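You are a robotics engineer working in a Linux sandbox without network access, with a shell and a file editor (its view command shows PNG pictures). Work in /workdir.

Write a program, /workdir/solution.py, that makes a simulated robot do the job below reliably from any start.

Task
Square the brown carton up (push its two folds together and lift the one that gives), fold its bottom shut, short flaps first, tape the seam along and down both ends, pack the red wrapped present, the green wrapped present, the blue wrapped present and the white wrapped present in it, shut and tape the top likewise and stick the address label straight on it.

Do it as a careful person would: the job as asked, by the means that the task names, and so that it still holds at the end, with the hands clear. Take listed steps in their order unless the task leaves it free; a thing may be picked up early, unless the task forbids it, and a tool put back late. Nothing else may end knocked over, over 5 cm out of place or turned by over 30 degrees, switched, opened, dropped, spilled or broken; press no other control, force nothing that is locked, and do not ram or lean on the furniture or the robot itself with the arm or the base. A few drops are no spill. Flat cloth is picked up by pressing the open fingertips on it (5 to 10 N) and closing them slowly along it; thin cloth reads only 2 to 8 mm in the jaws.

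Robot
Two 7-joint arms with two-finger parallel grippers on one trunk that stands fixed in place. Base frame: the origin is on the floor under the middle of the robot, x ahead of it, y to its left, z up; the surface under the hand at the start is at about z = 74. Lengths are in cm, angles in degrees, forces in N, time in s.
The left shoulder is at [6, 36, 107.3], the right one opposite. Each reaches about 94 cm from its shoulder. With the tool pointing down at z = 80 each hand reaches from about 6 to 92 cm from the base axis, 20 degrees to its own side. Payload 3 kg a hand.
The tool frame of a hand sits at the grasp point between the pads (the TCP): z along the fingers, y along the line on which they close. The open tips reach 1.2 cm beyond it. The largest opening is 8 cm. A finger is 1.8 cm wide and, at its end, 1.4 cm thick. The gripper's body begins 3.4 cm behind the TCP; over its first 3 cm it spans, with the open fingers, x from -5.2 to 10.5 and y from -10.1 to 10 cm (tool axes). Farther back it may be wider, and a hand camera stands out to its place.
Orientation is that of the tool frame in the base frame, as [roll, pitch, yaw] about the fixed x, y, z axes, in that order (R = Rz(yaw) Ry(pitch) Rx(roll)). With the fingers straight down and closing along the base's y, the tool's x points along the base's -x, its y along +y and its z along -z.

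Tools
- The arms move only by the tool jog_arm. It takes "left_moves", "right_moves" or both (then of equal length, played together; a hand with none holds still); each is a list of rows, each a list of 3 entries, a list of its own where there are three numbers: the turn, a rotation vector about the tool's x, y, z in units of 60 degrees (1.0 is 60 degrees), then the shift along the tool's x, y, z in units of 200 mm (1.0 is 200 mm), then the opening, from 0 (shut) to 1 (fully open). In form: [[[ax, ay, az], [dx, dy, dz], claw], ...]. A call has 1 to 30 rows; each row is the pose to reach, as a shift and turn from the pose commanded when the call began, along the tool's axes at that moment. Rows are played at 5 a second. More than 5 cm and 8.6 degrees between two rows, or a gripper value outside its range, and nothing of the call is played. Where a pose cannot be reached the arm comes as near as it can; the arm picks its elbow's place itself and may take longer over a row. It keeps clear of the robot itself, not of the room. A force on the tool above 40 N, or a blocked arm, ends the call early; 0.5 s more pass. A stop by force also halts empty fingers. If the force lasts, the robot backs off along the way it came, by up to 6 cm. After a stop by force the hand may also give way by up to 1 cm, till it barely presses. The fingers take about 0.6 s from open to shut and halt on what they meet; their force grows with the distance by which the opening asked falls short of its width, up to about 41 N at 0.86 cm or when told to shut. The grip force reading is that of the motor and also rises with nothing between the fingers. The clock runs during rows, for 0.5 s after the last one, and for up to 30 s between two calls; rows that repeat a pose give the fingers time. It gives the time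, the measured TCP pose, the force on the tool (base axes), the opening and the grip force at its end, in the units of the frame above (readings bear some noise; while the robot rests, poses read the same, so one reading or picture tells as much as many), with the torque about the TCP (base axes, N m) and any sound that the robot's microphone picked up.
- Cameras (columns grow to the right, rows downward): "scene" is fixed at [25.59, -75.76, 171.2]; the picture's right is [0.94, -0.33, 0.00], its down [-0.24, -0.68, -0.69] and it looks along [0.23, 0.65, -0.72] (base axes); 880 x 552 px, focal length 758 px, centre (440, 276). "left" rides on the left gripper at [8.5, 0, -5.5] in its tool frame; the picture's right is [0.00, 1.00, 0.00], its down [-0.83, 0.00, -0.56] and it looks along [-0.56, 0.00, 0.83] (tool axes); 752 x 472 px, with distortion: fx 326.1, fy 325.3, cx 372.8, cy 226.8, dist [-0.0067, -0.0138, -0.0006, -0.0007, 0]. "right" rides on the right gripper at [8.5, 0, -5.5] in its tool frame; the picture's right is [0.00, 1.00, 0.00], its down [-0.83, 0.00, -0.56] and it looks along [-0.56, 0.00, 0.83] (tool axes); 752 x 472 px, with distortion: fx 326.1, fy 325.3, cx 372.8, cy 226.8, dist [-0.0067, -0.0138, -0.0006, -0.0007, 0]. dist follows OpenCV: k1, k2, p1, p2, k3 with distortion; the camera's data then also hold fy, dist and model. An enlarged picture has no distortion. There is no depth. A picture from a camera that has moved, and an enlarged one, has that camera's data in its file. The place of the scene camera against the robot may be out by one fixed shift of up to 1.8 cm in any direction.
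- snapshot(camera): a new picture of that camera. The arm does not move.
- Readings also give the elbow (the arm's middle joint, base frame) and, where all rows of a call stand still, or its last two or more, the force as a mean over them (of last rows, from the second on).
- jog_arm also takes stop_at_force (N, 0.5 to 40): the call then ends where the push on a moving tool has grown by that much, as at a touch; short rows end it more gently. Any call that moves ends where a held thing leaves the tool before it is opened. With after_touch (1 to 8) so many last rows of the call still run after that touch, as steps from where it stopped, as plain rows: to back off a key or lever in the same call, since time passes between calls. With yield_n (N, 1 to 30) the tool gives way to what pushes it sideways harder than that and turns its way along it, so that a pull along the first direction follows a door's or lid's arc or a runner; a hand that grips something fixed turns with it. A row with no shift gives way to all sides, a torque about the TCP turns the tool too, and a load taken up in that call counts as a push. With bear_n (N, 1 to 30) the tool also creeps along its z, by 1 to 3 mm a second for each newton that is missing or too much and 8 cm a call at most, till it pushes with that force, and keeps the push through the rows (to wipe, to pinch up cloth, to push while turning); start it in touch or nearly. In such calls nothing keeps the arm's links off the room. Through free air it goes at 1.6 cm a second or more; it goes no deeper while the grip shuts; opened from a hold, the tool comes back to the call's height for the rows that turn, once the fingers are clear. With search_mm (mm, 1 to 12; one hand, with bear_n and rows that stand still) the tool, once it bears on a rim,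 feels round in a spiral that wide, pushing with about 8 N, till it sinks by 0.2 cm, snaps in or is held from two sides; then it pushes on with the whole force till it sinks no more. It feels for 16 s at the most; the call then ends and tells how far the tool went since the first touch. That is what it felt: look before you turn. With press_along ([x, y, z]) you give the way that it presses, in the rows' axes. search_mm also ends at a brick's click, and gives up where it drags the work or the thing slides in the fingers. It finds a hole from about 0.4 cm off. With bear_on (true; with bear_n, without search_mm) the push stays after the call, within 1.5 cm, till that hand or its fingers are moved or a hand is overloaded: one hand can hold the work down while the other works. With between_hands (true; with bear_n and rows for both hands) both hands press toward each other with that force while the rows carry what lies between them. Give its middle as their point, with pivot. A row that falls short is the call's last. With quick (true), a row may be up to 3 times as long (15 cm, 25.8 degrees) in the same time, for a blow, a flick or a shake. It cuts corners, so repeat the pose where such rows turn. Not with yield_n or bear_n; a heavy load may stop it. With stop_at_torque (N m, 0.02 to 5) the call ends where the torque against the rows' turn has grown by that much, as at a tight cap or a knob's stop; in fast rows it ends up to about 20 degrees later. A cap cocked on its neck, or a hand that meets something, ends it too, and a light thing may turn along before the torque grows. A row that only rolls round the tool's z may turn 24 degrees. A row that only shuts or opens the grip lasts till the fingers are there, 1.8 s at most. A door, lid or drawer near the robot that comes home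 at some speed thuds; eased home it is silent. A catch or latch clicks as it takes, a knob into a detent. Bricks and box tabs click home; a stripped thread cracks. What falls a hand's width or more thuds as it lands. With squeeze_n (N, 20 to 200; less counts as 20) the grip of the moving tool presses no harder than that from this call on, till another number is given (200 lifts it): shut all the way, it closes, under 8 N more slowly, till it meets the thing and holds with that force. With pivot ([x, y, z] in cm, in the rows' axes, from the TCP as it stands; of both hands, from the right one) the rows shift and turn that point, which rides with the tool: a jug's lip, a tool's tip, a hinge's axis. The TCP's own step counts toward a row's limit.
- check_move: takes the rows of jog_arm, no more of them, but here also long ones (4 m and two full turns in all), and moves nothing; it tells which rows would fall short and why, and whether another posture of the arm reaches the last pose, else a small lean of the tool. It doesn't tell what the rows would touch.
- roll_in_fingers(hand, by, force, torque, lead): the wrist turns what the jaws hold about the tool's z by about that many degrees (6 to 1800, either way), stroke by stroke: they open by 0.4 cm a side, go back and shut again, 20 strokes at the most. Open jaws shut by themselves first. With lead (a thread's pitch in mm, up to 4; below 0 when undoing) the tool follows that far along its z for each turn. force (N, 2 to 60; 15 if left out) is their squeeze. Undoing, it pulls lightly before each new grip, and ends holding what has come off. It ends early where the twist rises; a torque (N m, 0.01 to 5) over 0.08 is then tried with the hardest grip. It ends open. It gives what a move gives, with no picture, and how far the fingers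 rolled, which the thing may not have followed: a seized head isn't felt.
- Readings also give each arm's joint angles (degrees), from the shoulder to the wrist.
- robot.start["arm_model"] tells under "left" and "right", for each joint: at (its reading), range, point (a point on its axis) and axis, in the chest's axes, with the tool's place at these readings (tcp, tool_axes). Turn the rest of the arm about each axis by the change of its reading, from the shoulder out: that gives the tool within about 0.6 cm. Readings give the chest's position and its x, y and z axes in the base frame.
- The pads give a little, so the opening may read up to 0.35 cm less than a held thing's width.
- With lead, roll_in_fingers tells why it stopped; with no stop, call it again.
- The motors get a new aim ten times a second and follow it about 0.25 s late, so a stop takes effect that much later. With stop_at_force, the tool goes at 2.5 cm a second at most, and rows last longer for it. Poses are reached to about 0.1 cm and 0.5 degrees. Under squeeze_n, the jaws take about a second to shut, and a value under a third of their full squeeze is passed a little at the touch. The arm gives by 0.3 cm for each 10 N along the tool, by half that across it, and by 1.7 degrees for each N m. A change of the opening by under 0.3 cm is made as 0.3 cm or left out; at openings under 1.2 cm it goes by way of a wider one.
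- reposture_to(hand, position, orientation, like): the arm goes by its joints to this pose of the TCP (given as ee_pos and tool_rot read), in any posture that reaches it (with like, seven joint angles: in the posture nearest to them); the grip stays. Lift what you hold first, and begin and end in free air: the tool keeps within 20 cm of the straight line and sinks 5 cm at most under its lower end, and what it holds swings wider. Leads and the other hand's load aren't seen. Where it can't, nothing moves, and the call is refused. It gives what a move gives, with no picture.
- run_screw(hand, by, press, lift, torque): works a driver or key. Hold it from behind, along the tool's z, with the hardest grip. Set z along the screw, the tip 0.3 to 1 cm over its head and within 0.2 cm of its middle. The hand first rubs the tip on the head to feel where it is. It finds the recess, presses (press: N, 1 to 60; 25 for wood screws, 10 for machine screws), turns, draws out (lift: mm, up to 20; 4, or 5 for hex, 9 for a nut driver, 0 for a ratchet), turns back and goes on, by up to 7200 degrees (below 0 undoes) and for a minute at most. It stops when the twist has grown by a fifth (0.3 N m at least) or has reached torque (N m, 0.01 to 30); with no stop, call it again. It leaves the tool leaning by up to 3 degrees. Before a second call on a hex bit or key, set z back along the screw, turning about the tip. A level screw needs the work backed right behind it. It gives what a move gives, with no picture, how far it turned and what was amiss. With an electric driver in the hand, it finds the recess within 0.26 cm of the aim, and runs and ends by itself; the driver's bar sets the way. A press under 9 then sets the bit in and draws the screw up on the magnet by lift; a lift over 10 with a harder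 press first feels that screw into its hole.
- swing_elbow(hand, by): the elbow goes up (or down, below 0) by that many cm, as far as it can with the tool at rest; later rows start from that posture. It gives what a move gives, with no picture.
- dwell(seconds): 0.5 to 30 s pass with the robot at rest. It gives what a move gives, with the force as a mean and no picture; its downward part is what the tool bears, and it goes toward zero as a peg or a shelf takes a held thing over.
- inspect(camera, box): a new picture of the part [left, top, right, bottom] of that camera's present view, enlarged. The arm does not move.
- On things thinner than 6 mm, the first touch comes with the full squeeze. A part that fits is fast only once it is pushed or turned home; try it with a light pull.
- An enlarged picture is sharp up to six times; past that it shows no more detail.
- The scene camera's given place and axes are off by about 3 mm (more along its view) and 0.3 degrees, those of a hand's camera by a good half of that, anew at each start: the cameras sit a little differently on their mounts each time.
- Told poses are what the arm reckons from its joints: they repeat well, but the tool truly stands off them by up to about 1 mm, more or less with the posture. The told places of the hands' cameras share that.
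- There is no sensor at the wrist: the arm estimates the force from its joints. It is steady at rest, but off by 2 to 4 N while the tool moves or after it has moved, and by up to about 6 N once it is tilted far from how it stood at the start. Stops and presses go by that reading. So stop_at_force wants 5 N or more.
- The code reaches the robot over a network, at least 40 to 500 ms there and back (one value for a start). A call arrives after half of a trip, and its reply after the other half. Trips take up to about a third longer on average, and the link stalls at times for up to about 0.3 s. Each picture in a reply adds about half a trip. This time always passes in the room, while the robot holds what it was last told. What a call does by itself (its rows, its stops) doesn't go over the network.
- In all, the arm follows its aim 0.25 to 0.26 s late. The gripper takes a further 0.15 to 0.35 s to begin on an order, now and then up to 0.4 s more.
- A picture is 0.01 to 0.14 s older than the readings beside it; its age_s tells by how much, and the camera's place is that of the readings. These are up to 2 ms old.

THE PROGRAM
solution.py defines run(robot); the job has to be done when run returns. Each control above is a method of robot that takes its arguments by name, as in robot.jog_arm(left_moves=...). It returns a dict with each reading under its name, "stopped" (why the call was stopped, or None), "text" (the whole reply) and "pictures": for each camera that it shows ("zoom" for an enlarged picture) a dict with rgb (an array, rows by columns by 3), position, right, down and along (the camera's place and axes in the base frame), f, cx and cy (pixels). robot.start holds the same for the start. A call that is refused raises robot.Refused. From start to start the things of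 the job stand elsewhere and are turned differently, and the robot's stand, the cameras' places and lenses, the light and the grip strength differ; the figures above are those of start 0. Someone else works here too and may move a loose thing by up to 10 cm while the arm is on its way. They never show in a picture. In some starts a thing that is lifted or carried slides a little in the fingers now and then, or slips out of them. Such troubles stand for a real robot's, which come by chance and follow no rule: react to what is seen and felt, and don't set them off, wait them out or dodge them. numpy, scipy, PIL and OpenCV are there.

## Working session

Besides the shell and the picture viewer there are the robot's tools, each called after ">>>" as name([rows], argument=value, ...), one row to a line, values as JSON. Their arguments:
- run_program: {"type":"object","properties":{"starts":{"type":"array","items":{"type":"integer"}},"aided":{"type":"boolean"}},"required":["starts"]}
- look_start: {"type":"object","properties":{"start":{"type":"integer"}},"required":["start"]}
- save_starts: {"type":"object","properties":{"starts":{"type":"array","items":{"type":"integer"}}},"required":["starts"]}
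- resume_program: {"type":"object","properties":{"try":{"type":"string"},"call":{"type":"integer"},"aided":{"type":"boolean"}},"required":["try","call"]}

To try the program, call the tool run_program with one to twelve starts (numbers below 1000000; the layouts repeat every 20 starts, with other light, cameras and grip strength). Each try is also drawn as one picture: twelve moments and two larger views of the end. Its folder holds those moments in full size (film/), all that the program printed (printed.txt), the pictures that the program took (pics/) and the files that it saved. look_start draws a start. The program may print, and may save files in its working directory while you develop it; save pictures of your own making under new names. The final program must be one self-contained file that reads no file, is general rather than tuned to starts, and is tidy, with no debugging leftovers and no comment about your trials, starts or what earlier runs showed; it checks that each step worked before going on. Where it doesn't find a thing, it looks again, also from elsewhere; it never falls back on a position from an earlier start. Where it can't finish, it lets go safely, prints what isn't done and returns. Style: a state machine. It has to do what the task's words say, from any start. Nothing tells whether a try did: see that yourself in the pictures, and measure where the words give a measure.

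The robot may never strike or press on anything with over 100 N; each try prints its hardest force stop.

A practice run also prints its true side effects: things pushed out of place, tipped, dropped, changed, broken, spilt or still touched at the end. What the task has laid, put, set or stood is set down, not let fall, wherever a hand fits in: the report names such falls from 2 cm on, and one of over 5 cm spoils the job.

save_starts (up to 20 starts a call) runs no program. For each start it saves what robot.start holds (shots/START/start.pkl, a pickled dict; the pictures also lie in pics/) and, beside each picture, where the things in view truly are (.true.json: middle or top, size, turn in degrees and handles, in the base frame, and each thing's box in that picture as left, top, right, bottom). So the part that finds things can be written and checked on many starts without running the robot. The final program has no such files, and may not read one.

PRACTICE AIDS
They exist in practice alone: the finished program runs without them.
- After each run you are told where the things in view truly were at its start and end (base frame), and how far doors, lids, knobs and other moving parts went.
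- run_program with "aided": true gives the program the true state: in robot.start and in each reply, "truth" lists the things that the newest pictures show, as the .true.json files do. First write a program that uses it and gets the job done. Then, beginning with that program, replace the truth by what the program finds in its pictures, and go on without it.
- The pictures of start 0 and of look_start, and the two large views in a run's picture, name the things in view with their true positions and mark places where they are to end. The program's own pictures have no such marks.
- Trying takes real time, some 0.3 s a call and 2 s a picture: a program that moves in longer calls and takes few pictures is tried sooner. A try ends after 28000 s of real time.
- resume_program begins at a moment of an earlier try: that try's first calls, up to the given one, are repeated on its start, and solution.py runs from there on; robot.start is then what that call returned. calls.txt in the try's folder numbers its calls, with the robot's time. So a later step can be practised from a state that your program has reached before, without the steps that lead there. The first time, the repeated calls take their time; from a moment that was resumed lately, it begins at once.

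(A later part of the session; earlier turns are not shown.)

```bash
cd /workdir; cat src/p8*.py
```

```text
# ---------------------------------------------------------------- the job

STEPS = ('square the carton', 'fold the bottom', 'tape the bottom', *(f'pack the {name} present' for name in PRESENTS),
         'fold the top', 'tape the top', 'stick the label on')
SURVEYS = (((50, 16, 126, 3), (44, -26, 126, 18)), ((40, 24, 128, 10), (56, -34, 128, 2)),
           ((54, 6, 122, 6), (38, -22, 128, 8)))

# The hand's body fits the carton only along its middle, so the presents go there in two stacks, the right one first.
# For each layer and stack: the hand's lean, its offset along the present and its place across the carton.
STOWAGE = (((15, 1.6, 0.3), (20, -1.0, 2.7)), ((0, 1.4, -2.0), (10, -1.0, 2.7)))
FLOOR = 0.5


def sweep(*stations, step=5):
    """Values in steps from the first station through the others, without the first."""
    return [value for first, last in zip(stations, stations[1:])
            for value in np.linspace(first, last, int(np.ceil(np.abs(np.subtract(last, first)).max() / step)) + 1)[1:]]


def expect(condition, complaint):
    if not condition:
        raise Trouble(complaint)


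class Job:
    """Each state looks at what it needs, acts, checks the result and returns the next state."""

    def __init__(self, robot):
        self.arms, self.scene, self.done = Arms(robot), Scene(), set()
        self.flat = self.carton = self.place = self.gun_grip = self.skew = None
        self.setbacks, self.bends, self.rips = Counter(), 0, 0
        self.stacks, self.blocked, self.views, self.lifted, self.jams = ([], []), [], [], False, 0

    @property
    def end(self):
        """The end of the carton that is up."""
        return 'bottom' if self.carton.frame.p[2] > ON_FLAPS - 1 else 'top'

    def unpacked(self):
        return [name for name in PRESENTS if f'pack the {name} present' not in self.done]

    def next_state(self):
        """What the standing carton needs next, as it was last seen."""
        long, short = self.carton.long.values(), self.carton.short.values()
        if self.rips:
            return self.check_taped
        if f'tape the {self.end}' in self.done:
            return self.turn_over if self.end == 'bottom' else self.take_label
        if self.lifted and find_inside(self.views, self.unpacked()[0], self.carton.frame) is not None:
            return self.take_out
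        if self.end == 'top' and self.unpacked():
            return self.pack if max(long) < -45 else self.open_long_flaps
        if min(long) > 26:
            return self.hold_flaps_shut
        if min(short) > 45:
            return self.fold_long_flaps
        lowest, highest = (-14, -2) if self.end == 'top' or self.setbacks['fold_short_flaps'] else (-14, 6)
        return self.fold_short_flaps if lowest < min(long) and max(long) < highest else self.raise_long_flaps

    # ---- looking

    def clear_height(self):
        return (self.carton.frame.p[2] if self.carton else ON_FLAPS) + 12

    def clutter(self):
        return [frame @ solid for frame, solid in self.scene.small_things()]

    def overview(self, which=0):
        self.arms.travel(self.clear_height(), **{hand: aim_camera(vec(x, y, z), (x + ahead, y, TABLE), -X).jaws(8)
                                                 for hand, (x, y, z, ahead) in zip(HANDS, SURVEYS[which])})
        self.arms.unwind()
        return [self.arms.look(hand) for hand in HANDS]

    def views_across(self, centre, z, yaw=65):
        self.arms.travel(self.clear_height(), **{hand: overlook(sign, centre, z, yaw) for hand, sign in SIGN.items()})
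        self.arms.unwind()
        return [self.arms.look(hand, self.clutter()) for hand in HANDS]

    def measure(self, *guesses):
        """Look at the standing carton and keep whichever guess, once fitted, shows it best."""
        frame = guesses[0].frame
        for yaw, rise in ((65, 28), (45, 34)):
            self.views = self.views_across(frame.p, min(frame.p[2] + rise, 121), yaw)
            carton = best_carton(self.views, guesses)
            if carton:
                self.carton = carton
                return
        raise Trouble('the carton is not seen as expected')

    def stand_by(self):
        """The right hand goes where it is out of the left one's way and has the carton in view."""
        self.arms.travel(self.clear_height(), right=overlook(-1, self.carton.frame.p - 16 * Y, TABLE + 38))

    def carton_stayed(self):
        """A glance from the right hand, since somebody may have moved the carton."""
        seen = best_carton([self.arms.look(RIGHT, self.clutter())], [self.carton])
        return bool(seen) and seen.frame.gap(self.carton.frame)[0] < 1.5

    def taken(self):
        """Where no present and no board can be."""
        scene = self.scene
        solids = [rectangle(0, scene.edge, -90, 90), rectangle(0, 120, scene.left_end, 90)]
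        solids += gun_solids(scene.gun) + [scene.feeder @ FEEDER, scene.label @ LABEL]
        solids += [scene.leaflet @ rectangle(-0.5, 30, -25, 25)] if scene.leaflet else []
        return solids + (self.carton.solids()[:1] if self.carton else [self.flat @ FLAT])

    # ---- states

    def survey(self):
        scene, views = self.scene, []
        for which in range(len(SURVEYS)):
            views += self.overview(which)
            scene.edge, scene.right_end, scene.left_end = find_table(views)
            scene.leaflet = find_leaflet(views, scene.edge)
            scene.gun = scene.gun_home = find_gun(views)
            scene.label = scene.feeder = find_label(views)
            self.flat = find_flat_carton(views)
            if self.flat and scene.gun and scene.label:
                scene.board = find_board(views, self.taken())
            if scene.board:
                scene.presents = {name: find_present(views[-2], name, scene.board, self.taken()) for name in PRESENTS}
                if all(scene.presents.values()) and scene.leaflet:
                    break
        expect(scene.board, 'the things of the job were not all found')
        return self.slide_carton

    def find_flat_again(self):
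        for which in range(len(SURVEYS)):
            flat = find_flat_carton(self.overview(which))
            if flat:
                self.flat = flat
                return
        raise Trouble('the flat carton was not found')

    def follow_flat(self, hands):
        """True if the flat carton still lies about where it was seen."""
        flat = follow_flat_carton([self.arms.look(hand, self.clutter()) for hand in hands], self.flat)
        if flat and self.flat.gap(flat)[0] < 2 and self.flat.gap(flat)[1] < 5:
            self.flat = flat
            return True
        self.find_flat_again()
        return False

    def slide_carton(self):
        """Slide the flat carton to where both hands fit beside its folds, the one that gives on the left."""
        arms, goal = self.arms, self.scene.place_for_squaring(self.flat)
        for _ in range(4):
            shift, turn = self.flat.gap(goal)
            if shift < 1.2 and turn < 4:
                break
            midway = self.flat.toward(goal, 0.5).yaw
            press = Pose([0, 0, 2.3], down(wrap(midway - 45, 180) + 45 - midway), 8)
            arms.travel(TABLE + 20, left=overlook(1, goal.p + 20 * Y, TABLE + 42), right=self.flat @ press.up(12))
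            if not self.follow_flat(HANDS):
                continue
            arms.move(right=self.flat @ press.up(1), step=2.5)
            arms.move(right=self.flat @ press.up(-0.6), step=0.3)
            arms.move(right=[frame @ press.up(-0.6) for frame in self.scene.way_to_slide(self.flat, goal)],
                      step=1, turn=3)
            self.find_flat_again()
        expect(self.flat.gap(goal)[0] < 3 and self.flat.gap(goal)[1] < 10, 'the flat carton did not slide')
        return self.square

    def square(self):
        """Push the folds together, lift the one that gives, and open the tube past square so that it stays open."""
        arms = self.arms
        arms.travel(TABLE + 20, **{hand: self.flat @ beside_fold(sign, 1, 16) for hand, sign in SIGN.items()})
        if not self.follow_flat(HANDS):
            return self.slide_carton if self.setback(self.slide_carton, 'the flat carton has moved') else None
        flat, preload = self.flat, 0.72 + 0.2 * self.setbacks['square']
        arms.move_both(flat, beside_fold, [(1, 4)], step=2.5)
        expect(not arms.move_both(flat, beside_fold, [(1, 1.4)], step=0.5, stop_at_force=10),
               'a hand met something beside the carton')
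        arms.move_both(flat, beside_fold, [-preload], step=0.25)
        arms.move(left=[flat @ fold_lifted(angle, preload) for angle in sweep(0, 35, step=1.5)])
        arms.move_both(flat, folds_opened, sweep((37.5, 0, 0), (60, 25, 10), (90, 40, 20), (115, 60, 32), step=3.5))
        try:
            arms.move_both(flat, folds_opened, sweep((115, 60, 32), (136, 78, 42), step=2), stop_at_force=15)
        finally:
            back = sweep((122, 66, 35), (110, 57, 30), (85, 40, 22), (66, 30, 20), step=3.5)
            arms.move_both(flat, folds_opened, back)
        arms.move(left=arms.aim[LEFT].moved(flat.R @ vec(-8, 0, 4)),
                  right=arms.aim[RIGHT].moved(flat.R @ vec(3, 0, 10)), step=0.8)
        return self.stand_up

    def stand_up(self):
        """Pinch the upper bottom flap and set the tube on its top flaps, its long walls across the robot."""
        arms = self.arms
        tube = find_lying_carton(self.views_across(self.flat.p, TABLE + 40), self.flat)
        if tube is None:
            self.find_flat_again()
            return self.slide_carton if self.setback(self.square, 'the carton did not open') else None
        x, y, yaw, corner = tube
        crease = level(x, y, yaw) @ level(2 * HALF_WIDTH * cos(corner), -5.05, 90, SKIN + 2 * HALF_WIDTH * sin(corner))
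        self.place = self.scene.place_for_taping(ON_FLAPS, self.flat.p)
        arms.travel(TABLE + 28, left=crease @ at_lying_flap(12, 12, 40), right=overlook(-1, self.place.p - 22 * Y, 112))
        arms.move(left=crease @ [at_lying_flap(11.5, 0.5), at_lying_flap(5.3, 0)], step=2)
        arms.move(left=[crease @ at_lying_flap(5.3, rise, 62, opening)
                        for rise, opening in ((0.3, 3), (0.8, 1.5)) + ((1.5, 0),) * 4])
        expect(arms.pose[LEFT].opening > 0.15, 'the flap was missed')
        on_flap = Pose([-HALF_WIDTH * cos(corner), -HALF_WIDTH * sin(corner), 5.65], down(180), 0)
        pinch = within_reach(LEFT, level(*self.place.p[:2], 90, ON_FLAPS) @ on_flap.up(8)).up(-8)
        with arms.carrying():
            arms.move(left=[crease @ at_lying_flap(5.3, 9, 62, 0), crease @ at_lying_flap(1, 16, 40, 0), pinch.up(8)],
                      step=2, turn=5)
            arms.move(left=pinch.up(2.5), step=1.5)
        arms.move(left=pinch.up(-1.2), step=0.4, stop_at_force=6)
        arms.grip(LEFT, 4)
        self.measure(Carton(pinch @ on_flap.inv(), 85 - corner))
        self.done.add('square the carton')
        return self.next_state()

    def turn_carton(self, goal):
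        """Pinch the right long flap and carry the open carton to the goal frame."""
        arms = self.arms
        for _ in range(3):
            carton = self.carton
            shift, turn = carton.frame.gap(goal)
            if shift < 2 and turn < 6:
                return
            pinch = pinch_right_flap(carton.long[-1])
            arms.travel(self.clear_height() + 2, left=overlook(1, goal.p + 14 * Y, self.clear_height() + 10),
                        right=carton.frame @ pinch.up(4))
            missed = arms.move(right=carton.frame @ pinch, step=0.5, stop_at_force=10) or arms.grip(RIGHT, 0) < 0.15
            if not missed:
                pinch = pinch.jaws(0)
                arms.move(right=[carton.frame.toward(goal, share) @ pinch.up(0.6) for share in np.linspace(0, 1, 17)]
                          + [goal @ pinch], step=1.5)
                carton = carton.placed(goal)
            arms.grip(RIGHT, 4)
            self.measure(carton)
        raise Trouble('the carton did not turn')

    def fold_short_flaps(self):
        """Both at once and past level, so that they stay well bent."""
        arms = self.arms
        if self.end == 'top':
            self.place = self.scene.place_for_taping(ON_BOTTOM, self.carton.frame.p)
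        self.turn_carton(level(*self.place.p[:2], 90, self.place.p[2]))
        frame = self.carton.frame
        y = np.clip(4.1 - FLAP * sin(self.carton.long[1]), 3.7, 5.7)  # the long flap passes between fingers and camera
        arms.travel(self.clear_height(), **{hand: frame @ at_short(sign, y, -4, 12) for hand, sign in SIGN.items()})
        arms.move_both(frame, at_short, [(y, -3.5, 4)], step=2)
        arms.move_both(frame, push_short, [(y, angle) for angle in (0, *sweep(0, 128))], step=0.6, stop_at_force=20)
        reached = (frame.inv() @ arms.aim[LEFT]).p
        angle = np.clip(bearing([reached[2], 11 - reached[0]]), 0, 90)
        arms.move_both(frame, push_short, [(y, share * angle) for share in (1, 0.7, 0.45)], step=1)
        arms.move_both(frame, at_short, [(y, 0, 12)])
        self.measure(Carton(frame, 2, self.carton.long.values(), (60, 60)))
        expect(min(self.carton.short.values()) > 45, 'the short flaps did not fold')
        return self.next_state()

    def fold_long_flaps(self):
        """Upright short flaps would wedge the long ones, so they are held down until the right one covers them."""
        arms = self.arms
        if self.carton.long[-1] < 15:
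            self.turn_carton(self.place)
        frame, (left, right), x = self.carton.frame, self.carton.long.values(), self.carton.between_short_flaps(4.4)

        def edge(side, first, last):
            return [frame @ on_long_edge(side, angle) for angle in sweep(first, last, step=4)]
        first = press_short_flaps(x, 11, 0) if right < 35 else on_long_edge(1, left, 4)
        arms.travel(self.clear_height(), left=frame @ first, right=frame @ on_long_edge(-1, right, 4, 33))
        if right < 35:
            arms.move(left=frame @ press_short_flaps(x, 6, 0), step=2.5)
            arms.move(left=frame @ [press_short_flaps(x, 0, 0), press_short_flaps(x, -1, 8)], step=0.8)
        arms.move(right=frame @ on_long_edge(-1, right, 0.6), step=1.5)
        arms.move(right=frame @ on_long_edge(-1, right), step=0.3)
        if right < 35:
            arms.move(right=edge(-1, right, 40))
            arms.move(left=frame @ press_short_flaps(x, 11, 8), step=2)
            arms.grip(LEFT, 0)
        left -= 3
        arms.move(left=frame @ [on_long_edge(1, left, 4), on_long_edge(1, left, 0.6)], step=1.5)
        arms.move(left=frame @ on_long_edge(1, left), step=0.3)
        arms.move(right=edge(-1, max(right, 40), 66))
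        expect(not arms.move(left=edge(1, left, 66), stop_at_force=18), 'the left long flap did not follow')
        arms.move_both(frame, on_long_edge, sweep(66, 90, step=4))
        arms.call('dwell', seconds=10 if self.end == 'top' else 2)
        arms.move_both(frame, on_long_edge, [(angle, 0.3, 55) for angle in (80, 70, 60, 50, 40)] + [(35, 3, 45)],
< truncated lines 283-558 >
...elf, stack):
        return STOWAGE[bool(self.stacks[stack])][stack]

    def stowed(self, stack, height):
        """The left hand's pose with a present of this height on that stack."""
        lean, _, across = self.stowage(stack)
        z = FLOOR + height + (sum(self.stacks[stack]) - 0.2 if self.stacks[stack] else 0)
        return self.carton.frame.at_height(TABLE) @ Pose([0, across, z], leaning(-90, lean), 0)

    def grasp_for(self, name):
        (frame, size), (lean, offset, _) = self.scene.presents[name], self.stowage(self.next_stack())
        grasps = []
        for turn in range(0, 360, 90):
            length, width = abs(rot(Z, turn) @ size)[:2]
            along = np.clip(offset, 1.2 - length / 2, length / 2 - 1.2)
            grasp = Pose([-along, 0, size[2] - 0.6], leaning(0, lean), min(width + 1.6, 8))
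            grasps.append([frame @ level(0, 0, turn, 0) @ grasp])
        return self.clearest(name, grasps)[0]

    def see_presents(self, views, wanted):
        """Bring the presents' places up to date; how far the wanted one was from where it was believed."""
        presents, before = self.scene.presents, self.scene.presents[wanted]
        presents[wanted] = None
        for name in self.unpacked():
            found = (find_present(view, name, self.scene.board, self.taken()) for view in views)
            presents[name] = next(filter(None, found), presents[name])
        return before.frame.gap(presents[wanted].frame)[0] if before and presents[wanted] else np.inf

    def reach_for(self, name):
        """Come down over the present until it is seen right between the fingers; False if the carton is in the way."""
        arms, scene, rise = self.arms, self.scene, 13
        searches = iter(range(-1, len(SURVEYS)))
        for _ in range(10):
            if scene.presents[name]:
                grasp = self.grasp_for(name).jaws(8)
                hemmed_in = room_beside(self.carton, grasp) < 0.3
                rise = 18 if hemmed_in else rise
                arms.travel(TABLE + (16 if rise < 13 else 25), left=grasp.up(max(rise, 13)))
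                arms.move(left=grasp.up(rise), step=2.5)
                error = self.see_presents([arms.look(LEFT)], name)
                if rise != 13 and error < 1:
                    return not hemmed_in
                rise = 4 if error < 3 else 13
            elif (which := next(searches, 0)) < 0:
                arms.travel(TABLE + 25, left=overlook(1, scene.board.p, TABLE + 25))
                self.see_presents([arms.look(LEFT)], name)
            else:
                self.see_presents(self.overview(which), name)
                self.stand_by()
        raise Trouble(f'the {name} present was not found')

    def fetch_present(self, name):
        """It lies too close to the carton for an upright hand, so a leaning one takes it to the board."""
        frame, size = self.scene.presents[name]
        way = self.clearest(name, [
            [frame @ level(0, 0, turn + skew, 0) @ tool(size[2] * Z, leaning(0, lean), 8, (back - 0.6) * Z)
             for back in (0, 3, 6, 14)]
            for turn in range(0, 360, 90) if abs(rot(Z, turn) @ size)[1] < 6
            for skew in (0, -20, 20) for lean in (0, -15, -30, 15, 30, 45)])
        self.arms.travel(TABLE + 25, left=way[-1])
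        self.arms.move(left=way[0], step=0.5, stop_at_force=10)
        self.put_on_board(name, frame, size, way[-1].p - way[0].p + Z)

    def put_on_board(self, name, frame, size, way_out):
        """Grip the present that stands on this frame, take it out that way and set it down where the board has room."""
        arms, scene = self.arms, self.scene
        expect(arms.grip(LEFT, 0, squeeze_n=20) > 2.4, f'the {name} present was missed')
        held, opening = arms.aim[LEFT], min(arms.pose[LEFT].opening + 1.6, 8)
        scene.presents[name], grip = None, frame.inv() @ held
        place = scene.place_on_board(frame.yaw, grip.jaws(opening), size, self.carton)
        with arms.carrying():
            arms.move(left=[held.up(0.5), held.moved(way_out)], step=0.5, stop_at_force=20)
            arms.travel(TABLE + 25, left=place @ grip.up(5))
        arms.move(left=place @ grip.up(-2), step=0.4, stop_at_force=7)
        arms.grip(LEFT, opening)
        scene.presents[name], self.lifted = Present(place, size), False

    def topple(self, name):
        """A present that has come to stand on its end is too tall for the carton."""
        frame, size = self.scene.presents[name]
        turns = (0, 180) if size[0] < size[1] else (90, 270)
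        pushes = [[frame @ level(0, 0, turn, 0) @ Pose([x, 0, size[2] + 0.2], down(yaw), 0)
                   for x in (-min(size) / 2 - 1.6, 2)] for turn in turns for yaw in (0, 180)]
        start, end = self.clearest(name, pushes)
        self.arms.travel(TABLE + 20, left=start.up(2))
        self.arms.move(left=[start, end, end.up(3)], step=0.6, stop_at_force=10)

    def push_stack_aside(self):
        """Push the right stack's upper present over to the wall, to make room for the left stack."""
        floor, top = self.carton.frame.at_height(TABLE), FLOOR + sum(self.stacks[0])
        way = [floor @ Pose([0, y, top + z], leaning(-90, lean), 2)
               for y, z, lean in ((3.8, 2.2, 24), (3.8, 0.3, 24), (0.8, 0.3, 16), (1.5, 1.1, 17))]
        self.arms.move(left=[self.arms.aim[LEFT].at_height(way[0].p[2]), *way], step=0.7, stop_at_force=15)
        self.arms.move(left=self.arms.aim[LEFT].at_height(TABLE + 25), step=2.5)

    def count_packed(self, name):
        self.scene.presents[name], self.lifted, self.jams = None, False, 0
        self.done.add(f'pack the {name} present')

    def pack(self):
        arms, name, stack = self.arms, self.unpacked()[0], self.next_stack()
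        self.stand_by()
        if self.jams and stack:
            arms.travel(TABLE + 25, left=self.stowed(1, 0).at_height(TABLE + 16).jaws(2))
            self.push_stack_aside()
        if not self.reach_for(name):
            self.fetch_present(name)
            raise Trouble(f'the {name} present lay too close to the carton')
        (frame, size), grasp = self.scene.presents[name], self.grasp_for(name)
        if size[2] > 5.2:
            self.topple(name)
            raise Trouble(f'the {name} present stood on its end')
        width, stowed = abs(grasp.R[:, 1] @ frame.R) @ size, self.stowed(stack, size[2])
        arms.move(left=grasp.up(3), step=2.5)
        if arms.move(left=grasp, step=0.5, stop_at_force=10):
            self.blocked.append(grasp)
            raise Trouble(f'the hand met something on its way to the {name} present')
        expect(abs(arms.grip(LEFT, 0, squeeze_n=20) - width) < 0.5, f'the {name} present was missed')
        self.lifted = True
        with arms.carrying():
            arms.move(left=grasp.jaws(0).up(3), step=1.5)
            arms.move(left=[grasp.jaws(0).at_height(TABLE + 25), stowed.at_height(TABLE + 25)])
            expect(self.carton_stayed(), 'the carton has moved')
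            arms.move(left=stowed.at_height(TABLE + 16), step=2.5)
            arms.move(left=stowed, step=0.5, stop_at_force=12)
            if arms.aim[LEFT].p[2] > (ON_BOTTOM - 1.2 if self.jams else stowed.p[2] + 1.5):
                self.jams += 1
                raise Trouble(f'the {name} present does not go in')
        expect(abs(arms.pose[LEFT].opening - width) < 0.5, f'the {name} present slipped out')
        arms.grip(LEFT, min(width + 1.2, 8))
        self.stacks[stack].append(size[2])
        self.count_packed(name)
        if not stack and len(self.stacks[0]) == 1:
            self.push_stack_aside()
        self.measure(self.carton)
        return self.next_state()

    def take_out(self):
        """A present that fell into the carton goes back to the board; where the hand cannot get at it, it stays."""
        name, frame = self.unpacked()[0], self.carton.frame
        x, y, _ = find_inside(self.views, name, frame) + 0.6 * X
        stack, size = int(y > 0), vec(*PRESENTS[name])
        if abs(x) > 4 or self.setbacks['take_out'] % 3 == 2:
            self.stacks[stack].extend([size[2]] * int(abs(x) < 4))
            self.count_packed(name)
            return self.next_state()
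        grasp = self.stowed(stack, size[2]).moved(np.clip(x, -0.8, 0.8) * frame.R[:, 0]).jaws(8)
        self.stand_by()
        self.arms.travel(TABLE + 25, left=grasp.at_height(TABLE + 16))
        self.arms.move(left=grasp, step=0.5, stop_at_force=10)
        under_hand = level(*grasp.p[:2], facing(grasp), grasp.p[2] + 0.6 - size[2])
        self.put_on_board(name, under_hand, size, (TABLE + 16 - self.arms.aim[LEFT].p[2]) * Z)
        return self.look_again

    def raise_long_flaps(self):
        """Bring the long flaps back to just outside upright, where the short ones pass between them."""
        arms, frame, angles = self.arms, self.carton.frame, self.carton.long
        self.bends += 1
        expect(self.bends % 5, 'the long flaps do not stay upright')
        inward = [hand for hand, sign in SIGN.items() if angles[sign] > -14]
        if len(inward) < 2:
            first = min(angles.values()) - 10
            outside = against_flap(first - 5, 8.5, 30, 0.9, 1)
            arms.travel(self.clear_height(), **{hand: frame @ at_long(sign, outside[0] - 1, 14, 15)
                                                for hand, sign in SIGN.items()})
            arms.move_both(frame, at_long, [(*outside, 30)], step=2.5)
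            arms.move_both(frame, push_long_in, [first, *sweep(first, 14 + 4 * self.bends, step=7)])
            arms.move_both(frame, at_long, [(-7, 7, 35)], step=1.5)
        else:
            arms.travel(self.clear_height(), **{hand: frame @ at_long(sign, 2.7, 12, 22) for hand, sign in SIGN.items()})
            arms.move_both(frame, at_long, [(2.7, 6.2, 22)], step=2)
            arms.move_both(frame, push_long_out, [-12], step=0.5)
            arms.move_both(frame, at_long, [(2, 6.2, 18)])
        self.measure(Carton(frame, self.carton.shear, (-5, -5), self.carton.short.values()))
        return self.next_state()

    def take_label(self):
        arms, scene = self.arms, self.scene
        self.stand_by()
        for rise in (17, 17, 30, 17):
            arms.travel(self.clear_height(), left=scene.label @ Pose([-4, 0, rise], down(-60), 8))
            label = find_label([arms.look(LEFT)])
            settled = label is not None and rise < 20 and label.gap(scene.label)[0] < 2
            scene.label = scene.feeder = label or scene.label
            if settled:
                break
        expect(settled, 'the label was not found')
        expect(self.carton_stayed(), 'the carton has moved')
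        self.skew = np.clip((22 + left_wrist_bend(label @ under_label(0, 0, 0, 0))) / 1.75, 0, 22)

        def under(*stations):
            return [label @ under_label(self.skew, *station) for station in stations]
        beside = label @ level(-3, -14, 15, 0) @ under_label(self.skew, 0, 14, 3.5)  # round the wrist's straight posture
        arms.move(left=[Pose(beside.p, down(-60), 3.5), beside, *under((-1.5, 6, 3.5))])
        arms.move(left=under((-1, -1.4, 3.5), (1, -1.1, 3.5), (1.3, 0.3, 3.5), (1.9, 1.6, 3.5)), step=0.6)
        arms.move(left=under(*((1.9, 1.6, opening) for opening in (3, 2.5, 2, 1.5, 1, 0.5, 0))), squeeze_n=200)
        arms.grip(LEFT, 0)
        arms.move(left=under((2.2, 3, 0), (2.8, 6, 0), (3, 13, 0)), step=0.6)
        return self.stick_label

    def stick_label(self):
        """Stand the hanging label on its far end on the left flap, tip it down flat, let go and press it on."""
        arms, frame, skew = self.arms, self.carton.frame, self.skew
        arms.move(left=frame @ lay_label(skew, 57).up(8), step=2.5)
        arms.move(left=frame @ lay_label(skew, 57).up(1), step=1.5)
        arms.move(left=[frame @ lay_label(skew, angle) for angle in (57, *sweep(57, 0))], step=0.6)
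        arms.grip(LEFT, 1.2)
        arms.move(left=frame @ lay_label(skew, 0, 1.2, 3), step=0.3)
        arms.move(left=frame @ lay_label(skew, 0, 1.2, 8), step=1)
        laid = frame @ level(-0.5, 3.6, 0, LID)
        watching = laid @ Pose([0, -3, 14], down(-90), 8)
        arms.travel(self.clear_height(), left=watching)
        label = find_label_on_lid(arms.look(LEFT), laid)
        expect(label, 'the label is not on the carton')
        for x in (4, 0, -4):
            press = label @ tool([x, 0, 0], down(0), 3)
            arms.move(left=press.up(2), step=2.5)
            arms.move(left=press.up(-0.8), step=0.3, stop_at_force=10)
            arms.move(left=press.up(2), step=1)
        arms.travel(self.clear_height(), left=watching)
        label = find_label_on_lid(arms.look(LEFT), label)
        expect(label and abs(wrap(label.yaw - frame.yaw, 180)) < 8, 'the label does not lie straight on the carton')
        self.done.add('stick the label on')
        return self.park

    def park(self):
        self.arms.travel(self.clear_height(), **{hand: Pose([42, 12 + 16 * sign, 116], down(0), 8)
                                                 for hand, sign in SIGN.items()})

    # ---- setbacks

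    def setback(self, state, reason):
        """Note it; True while the state is worth another try."""
        print(f'{state.__name__}: {reason}')
        self.setbacks[state.__name__] += 1
        return self.setbacks[state.__name__] < (9 if state in (self.pack, self.tape, self.fetch_gun) else 4)

    def let_go(self):
        """Each hand rises and leaves the other one's side; the left one may have to wait for the right one."""
        arms = self.arms
        for hand in (LEFT, RIGHT, LEFT):
            try:
                arms.withdraw(hand, self.clear_height())
                if SIGN[hand] * arms.aim[hand].p[1] < -10:
                    arms.move(**{hand: arms.aim[hand].moved(-arms.aim[hand].p[1] * Y)}, step=2.5)
            except Trouble as trouble:
                print(f'letting go: {trouble}')

    def look_again(self):
        if not self.scene.board:
            return self.survey
        if not self.carton:
            return self.stand_up
        if not self.scene.gun and self.setbacks['fetch_gun'] < 8:
            return self.fetch_gun
        guesses = [self.carton]
        if self.end == 'bottom' and 'tape the bottom' in self.done:
            guesses.insert(0, Carton(self.carton.frame.at_height(ON_BOTTOM)))
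        self.measure(*guesses)
        return self.next_state()

    def run(self, state):
        while state:
            try:
                state = state()
            except Trouble as trouble:
                state = self.look_again if self.setback(state, trouble) else None
                self.let_go()
        self.let_go()
        left_over = [step for step in STEPS if step not in self.done]
        print('Not done: ' + ', '.join(left_over) if left_over else 'All done.')


def run(robot):
    job = Job(robot)
    job.run(job.survey)
```

```bash
cd /workdir; sed -n 278,560p src/p8*.py
```

```text
        arms.move(right=edge(-1, max(right, 40), 66))
        expect(not arms.move(left=edge(1, left, 66), stop_at_force=18), 'the left long flap did not follow')
        arms.move_both(frame, on_long_edge, sweep(66, 90, step=4))
        arms.call('dwell', seconds=10 if self.end == 'top' else 2)
        arms.move_both(frame, on_long_edge, [(angle, 0.3, 55) for angle in (80, 70, 60, 50, 40)] + [(35, 3, 45)],
                       step=1)
        self.measure(Carton(frame, 2, (47, 47), (85, 85)))
        expect(min(self.carton.long.values()) > 26, 'the long flaps did not fold')
        return self.next_state()

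    def hold_flaps_shut(self):
        arms, frame = self.arms, self.carton.frame
        first = np.clip(min(self.carton.long.values()) - 12, 15, 35)
        arms.travel(self.clear_height(), left=frame @ on_long_flaps(first, 5),
                    right=frame @ Pose([2, -20, 20], down(90), 8))
        arms.move(left=frame @ on_long_flaps(first, 1.5), step=2)
        arms.move(left=frame @ [*map(on_long_flaps, sweep(first, 90)), on_long_flaps(90, -0.4)])
        shut = best_carton([arms.look(RIGHT, self.clutter())], [Carton(frame, 2, (90, 90), (90, 90))])
        expect(shut and min(shut.long.values()) > 75, 'the long flaps are not shut')
        self.carton = shut
        self.done.add(f'fold the {self.end}')
        return self.take_gun

    def grip_gun(self, grip, squeeze):
        arms, grip = self.arms, grip.jaws(6)
        arms.move(right=grip @ Pose(-5.5 * Z, opening=6), step=2.5)
        expect(not arms.move(right=grip @ Pose(-0.5 * Z, opening=6), step=0.5, stop_at_force=10),
               'the hand met the tape gun too early')
        arms.move(right=grip, step=0.3)
        expect(1.8 < arms.grip(RIGHT, 0, squeeze_n=squeeze) < 2.6, 'the tape gun was missed')

    def take_gun(self):
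        arms, scene = self.arms, self.scene
        expect(scene.gun, 'the tape gun is lost')
        for _ in range(3):
            arms.travel(self.clear_height() + 2, right=scene.gun @ Pose([-5, -1.8, 16], down(0), 8))
            believed, scene.gun = scene.gun, find_gun([arms.look(RIGHT)])
            expect(scene.gun, 'the tape gun is not where it was')
            scene.gun_home = scene.gun_home if self.gun_grip else scene.gun
            if scene.gun.gap(believed)[0] < 2:
                break
        gun, scene.gun, self.gun_grip = scene.gun, None, GUN_GRIP
        expect(not scene.crowding(cloud(hand_at(gun @ GUN_GRIP)), self.carton, 0.5), 'the tape gun is hemmed in')
        self.grip_gun(gun @ GUN_GRIP, 200)
        arms.move(right=[gun @ gun_raised(share) @ GUN_GRIP for share in np.linspace(0, 1, 11)])
        return self.tape

    def see_fallen_gun(self):
        """The gun's pose, and the views that it was found in."""
        arms = self.arms
        for which in range(len(SURVEYS)):
            views = self.overview(which)
            for view in views:
                view.hide(self.clutter())
            red = find_red(views)
            if red is None:
                continue
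            views = []
            for yaw in (70, 0, -70):
                arms.travel(self.clear_height(), left=overlook(1, vec(50, 25, 0), TABLE + 38),
                            right=within_reach(RIGHT, overlook(-1, red, TABLE + 38, yaw)))
                views.append(arms.look(RIGHT, self.clutter()))
            gun = find_fallen_gun(views)
            if gun:
                return gun, views
        raise Trouble('the tape gun was not found')

    def fetch_gun(self):
        """One step toward having the fallen gun lie at its place again, the right way up."""
        scene, home = self.scene, self.scene.gun_home
        gun, views = self.see_fallen_gun()
        lying = level(*gun.p[:2], gun.yaw, GUN_Z)
        upright, (shift, turn) = gun.R[2, 2] > 0.95 and gun.p[2] < GUN_Z + 2, lying.gap(home)
        if upright and shift < 12 and turn < 45 and scene.risk([lying @ GUN_GRIP.jaws(6)], self.carton) < 1:
            scene.gun = lying
            return self.look_again
        grips = [(lean, twist) for lean in range(-225, 46, 15) for twist in (0, 180)]
        grip = scene.safest(grips, lambda *grip: [gun @ on_gun_tail(*grip, back) for back in (0, 8)], self.carton)
        if grip and not (upright and turn < 35):
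            self.lay_gun_back(gun, views, *grip)
        else:
            self.pull_gun(gun)
        raise Trouble('the tape gun had to be moved')

    def come_over(self, pose):
        """Take the right hand slowly to a pose in free air, turning its wrist the way that stays within its range."""
        arms, above = self.arms, self.clear_height() + 6
        halfway = down(20 + wrap(facing(pose) - 40) / 2)
        arms.move(right=[within_reach(RIGHT, Pose([*pose.p[:2], above], R, pose.opening)) for R in (halfway, pose.R)])
        expect(not arms.move(right=pose, step=0.5, stop_at_force=15), 'the hand met something above the tape gun')

    def pull_gun(self, gun):
        """Press on its roll and draw it along."""
        arms, way = self.arms, self.scene.pull_for(gun, self.carton)

        def poses(yaw, lean):
            return [on_gun_roll(gun, yaw, lean).moved(shift) for shift in (0 * Z, 8 * Z, way)]
        option = self.scene.safest([(yaw, lean) for lean in (0, 15, 30, 45) for yaw in (0, 30, -30, 60, -60, 90, -90)],
                                   poses, self.carton)
        expect(option, 'the tape gun is out of reach')
        touch = poses(*option)[0]
        self.come_over(touch.up(3))
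        expect(arms.move(right=touch.up(-2), step=0.2, stop_at_force=7), 'the tape gun was missed')
        pressing = {'bear_n': 15, 'press_along': (-Z @ touch.R).tolist()}
        arms.move(right=[arms.aim[RIGHT]] * 4 + [arms.aim[RIGHT].moved(way)], step=0.7, **pressing)

    def lay_gun_back(self, gun, views, lean, twist):
        """Lift it by its handle's end, swing it to hang hub forward, and lay it down at its place."""
        arms, home, grip = self.arms, self.scene.gun_home, gun @ on_gun_tail(lean, twist)
        self.come_over(gun @ on_gun_tail(lean, twist, 8))
        gun = find_fallen_gun(views + [arms.look(RIGHT, self.clutter())], gun) or gun
        self.grip_gun(gun @ on_gun_tail(lean, twist), 20)
        goal = level(max(home.p[0], 55), home.p[1], -15 if twist else home.yaw, GUN_Z)
        way = [gun.p + share * (goal.p - gun.p) for share in np.linspace(0, 1, 5)]
        over_carton = min(np.hypot(*(point - self.carton.frame.p)[:2]) for point in way) < 24
        height = (self.carton.frame.p[2] if over_carton else TABLE) + 32
        hung = [within_reach(RIGHT, Pose([*point[:2], height], down(yaw), 0))
                for point, yaw in zip(way, np.linspace(40 + wrap(facing(grip) - 40), goal.yaw + twist, 5))]
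        arms.move(right=hung[0], step=1.5)
        arms.move(right=hung[1:], step=2.5)
        arms.move(right=[goal @ Pose([-3, -1.77, 29], lay_by_tail(0, lean, twist).R, 0) for lean in (0, 32, -32)],
                  step=2.5, turn=6)
        arms.move(right=[goal @ lay_by_tail(slope, np.interp(slope, (45, 90), (-32, 0)), twist)
                         for slope in (0, *sweep(0, 80))], step=2.5)
        arms.move(right=goal @ lay_by_tail(90, 0, twist), step=0.5, stop_at_force=10)
        arms.grip(RIGHT, 6)
        above = self.clear_height() + 6
        arms.travel(above, right=within_reach(RIGHT, Pose([*goal.p[:2], above], down(twist / 2), 8)))

    def gun_at(self, x, rise, tilt, y=0, twist=0):
        """The right hand's pose for a station of the gun, twisted against the handle by so many degrees."""
        grip = Pose(self.gun_grip.p, rot(Z, twist) @ self.gun_grip.R, 0)
        return self.carton.frame @ gun_on_lid(x, rise, tilt, y) @ grip

    def roll_on_wall(self, end, tilt, first, last):
        """The jaws give under the gun's leverage, so with the roller on the wall a twist of the hand sets its push.

        The roll rips audibly for each 2 cm or so of tape that sticks; the count is returned."""
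        arms, x = self.arms, end * (HALF_LENGTH + SKIN + 0.9)
        twist = np.interp(arms.squeeze[RIGHT], (20, 34), (11, 3)) + 2 * (end < 0)
        arms.sounds.clear()
        for extra in (0, 4):
            arms.move(right=[self.gun_at(x, first, tilt), self.gun_at(x, first, tilt, twist=-end * (twist + extra)),
                             self.gun_at(x, last, tilt, twist=-end * (twist + extra + 2))], step=0.45, turn=2)
            arms.move(right=self.gun_at(x, last, tilt), turn=3)
            if arms.sounds.count('rip') >= 2:
                break
        expect('rip' in arms.sounds, 'the tape did not stick to the wall')
        return arms.sounds.count('rip')

    def roll_onto_lid(self, opening):
        """The handle slides in the jaws, so the lid is felt for; pried jaws tell of a roller caught behind the edge."""
        arms = self.arms
        arms.move(right=[self.gun_at(12.6, 0.4, 0), self.gun_at(12.4, 2.6, 0)], step=0.6)
        for rise in np.arange(2.6, 5.5, 0.7):
            caught = arms.move(right=self.gun_at(10, rise, 0), step=0.5, stop_at_force=12)
            if not caught and arms.pose[RIGHT].opening < opening + 0.08:
                break
        expect(arms.move(right=self.gun_at(10, -0.3, 0), step=0.25, stop_at_force=8), 'the roller missed the lid')
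        slide = (arms.aim[RIGHT].p - self.gun_at(10, 1.15, 0).p)[2]
        self.gun_grip = self.gun_grip.moved(-slide * X)

    def roll_on_lid(self, stations, weight):
        """Keep the roller's push at about 9 N."""
        for x, tilt in stations:
            self.arms.move(right=self.gun_at(x, 0.8, tilt), step=0.7)
            excess = np.clip(self.arms.force[RIGHT][2] - weight - 9, -9, 30)
            self.gun_grip = self.gun_grip.moved(-excess / 30 * X)

    def carry_gun(self, *frames):
        """Low over the table, from where it is through these frames."""
        frames = [self.arms.aim[RIGHT] @ self.gun_grip.inv(), *frames]
        self.arms.move(right=[frame @ self.gun_grip for pair in zip(frames, frames[1:]) for frame in gun_way(*pair)[1:]],
                       step=2.5)

    def tape(self):
        try:
            self.run_tape()
        except Trouble as trouble:
            if not isinstance(trouble, Slip):
                self.put_gun_back()
            raise
        self.put_gun_back()
        return self.check_taped

    def run_tape(self):
        """Up the far wall, along the seam and down the near wall; tilting the gun back then cuts the tape."""
        arms, frame, gun = self.arms, self.carton.frame, self.gun_at
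        self.carry_gun((arms.aim[RIGHT] @ GUN_GRIP.inv()).up(2.5), frame @ gun_on_lid(14, -6, 0, GUN_BESIDE_WALL))
        arms.move(right=[gun(14, -6, 0), gun(13.2, -6, 0)], step=2)
        weight, opening = arms.force[RIGHT][2], arms.pose[RIGHT].opening
        rips = self.roll_on_wall(1, 0, -6, -0.5)
        self.roll_onto_lid(opening)
        arms.move(left=frame @ on_long_flaps(90, -0.4))
        self.roll_on_lid(((10, 0), (8, 0), (4, 0)), weight)
        expect(arms.pose[RIGHT].opening < opening + 0.3, 'the roller is caught')
        arms.move(left=[frame @ on_long_flaps(90, 1.5), frame @ on_long_flaps(90, 3).moved(6 * Y)], step=1)
        arms.move(left=[frame @ on_long_flaps(90, 7).moved(14 * Y), frame @ hold_beside_tape(10).moved(8 * Y)])
        self.roll_on_lid(((1, 5), (-2, 10), (-6, 20), (-9, 28)), weight)
        arms.move(left=frame @ [hold_beside_tape(6), hold_beside_tape(1)], step=2.5)
        arms.move(left=frame @ hold_beside_tape(-0.7), step=0.3)
        with arms.carrying():
            arms.move(right=[gun(-10.6, 0.8, 32), gun(-11.5, 1.8, 40), gun(-13.2, 1.2, 55), gun(-13.2, -1.8, 66)],
                      step=0.7)
        self.rips = min(rips, self.roll_on_wall(-1, 66, -2, -5.8))
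        for tilt in range(46, 20, -4):
            arms.move(right=gun(-12.2, -5.8, tilt), turn=3)
            if 'snap' in arms.sounds or np.linalg.norm(arms.force[RIGHT] - weight * Z) > 8:
                break
        arms.move(right=[gun(-15, -5, tilt), gun(-15, -5, 20, -6), gun(-15, -4, 10, GUN_BESIDE_WALL)], step=1.5)

    def put_gun_back(self):
        """Sideways off the carton, then down on its nose and flat."""
        arms, frame, home = self.arms, self.carton.frame, self.scene.gun_home
        gun = arms.aim[RIGHT] @ self.gun_grip.inv()
        aside = vec(0, min(GUN_BESIDE_WALL - 2 - (frame.inv() @ gun @ GUN_ROLLER)[1], 0), 1)
        self.carry_gun(gun.moved(frame.R @ aside), home @ gun_raised(1).up(2.5))
        arms.move(right=[home @ gun_raised(share).up(0.3) @ self.gun_grip for share in np.linspace(1, 0, 11)], step=1.2,
                  left=arms.aim[LEFT].at_height(self.clear_height()))
        arms.move(right=home.up(-0.5) @ self.gun_grip, step=0.3, stop_at_force=9)
        arms.grip(RIGHT, 6)
        self.scene.gun = home

    def check_taped(self):
        self.measure(self.carton)
        rips, self.rips = self.rips, 0
        expect(min(self.carton.long.values()) > 75, 'the tape does not hold the flaps')
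        expect(taped_share(self.views, self.carton.frame) > 0.9, 'the tape does not cover the seam')
        expect(rips > 1 or self.setbacks['check_taped'] > 1, 'the tape does not reach far down both ends')
        self.done.add(f'tape the {self.end}')
        return self.next_state()

    def turn_over(self):
        """Squeeze the long walls between both hands' fingertips and roll the carton end over end."""
        arms, axis = self.arms, self.carton.frame.at_height(0)

        def squeeze(*stations, **options):
            return arms.move_both(axis, squeeze_wall, stations, **options)
        arms.travel(self.clear_height(), **{hand: axis @ squeeze_wall(sign, FLIP_GRIP_Z + 14, 0, 4)
                                            for hand, sign in SIGN.items()})
        squeeze((FLIP_GRIP_Z + 5, 0, 1.5), step=2.5)
        expect(not squeeze((FLIP_GRIP_Z, 0, 1.5), step=0.5, stop_at_force=10), 'a hand met something beside the carton')
        squeeze((FLIP_GRIP_Z, 0, -0.8), step=0.4)
        swing = np.clip(44 - left_wrist_bend(arms.aim[LEFT]), 0, 14)
        with arms.carrying():
            squeeze((FLIP_Z, 0, -0.8), step=1.5)
            squeeze(*((FLIP_Z, turn, -0.8, -swing * sin(turn)) for turn in sweep(0, 180, step=6)))
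            squeeze((FLIP_END_Z + 1.5, 180, -0.8), step=1.2)
        squeeze((FLIP_END_Z - 0.1, 180, -0.8), step=0.3)
        squeeze((FLIP_END_Z, 180, 1.5), step=0.5)
        squeeze((FLIP_END_Z + 6, 180, 2), (FLIP_END_Z + 22, 180, 6), (FLIP_END_Z + 22, 90, 6))
        self.measure(Carton(axis.at_height(ON_BOTTOM), -2), self.carton)
        expect(self.end == 'top', 'the carton was not turned over')
        return self.next_state()

    def open_long_flaps(self):
        """Bend the long flaps far out, so that they stay clear of the hand's camera."""
        arms, frame = self.arms, self.carton.frame
        arms.travel(self.clear_height(), **{hand: frame @ at_long(sign, 2, 11, 15) for hand, sign in SIGN.items()})
        arms.move_both(frame, at_long, [(2, 5.5, 15)], step=2)
        arms.move_both(frame, push_long_out, [0, *sweep(0, -125, step=6)])
        arms.move_both(frame, push_long_out, [-100, -75, -50], step=1.5)
        self.measure(Carton(frame, self.carton.shear, (-64, -64)))
        expect(max(self.carton.long.values()) < -45, 'the long flaps did not stay open')
        return self.next_state()

    def clearest(self, name, options):
        """Of these lists of left hand poses, the one with the most room that keeps the wrist within its range."""
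        others = copy(self.scene)
        others.presents = {key: present for key, present in self.scene.presents.items() if key != name}

        def cost(poses):
            points = cloud([solid for pose in poses for solid in hand_at(pose)])
            blocked = sum(poses[0].gap(pose)[0] < 1 and poses[0].gap(pose)[1] < 30 for pose in self.blocked)
            return others.crowding(points, self.carton, 1) + wrist_strain(poses[0]) + blocked
        return min(options, key=lambda poses: cost(poses) + (poses[0].opening > 7) / 10)

    def next_stack(self):
        return int(len(self.stacks[1]) < len(self.stacks[0]))

    def stowage(self, stack):
        return STOWAGE[bool(self.stacks[stack])][stack]
```

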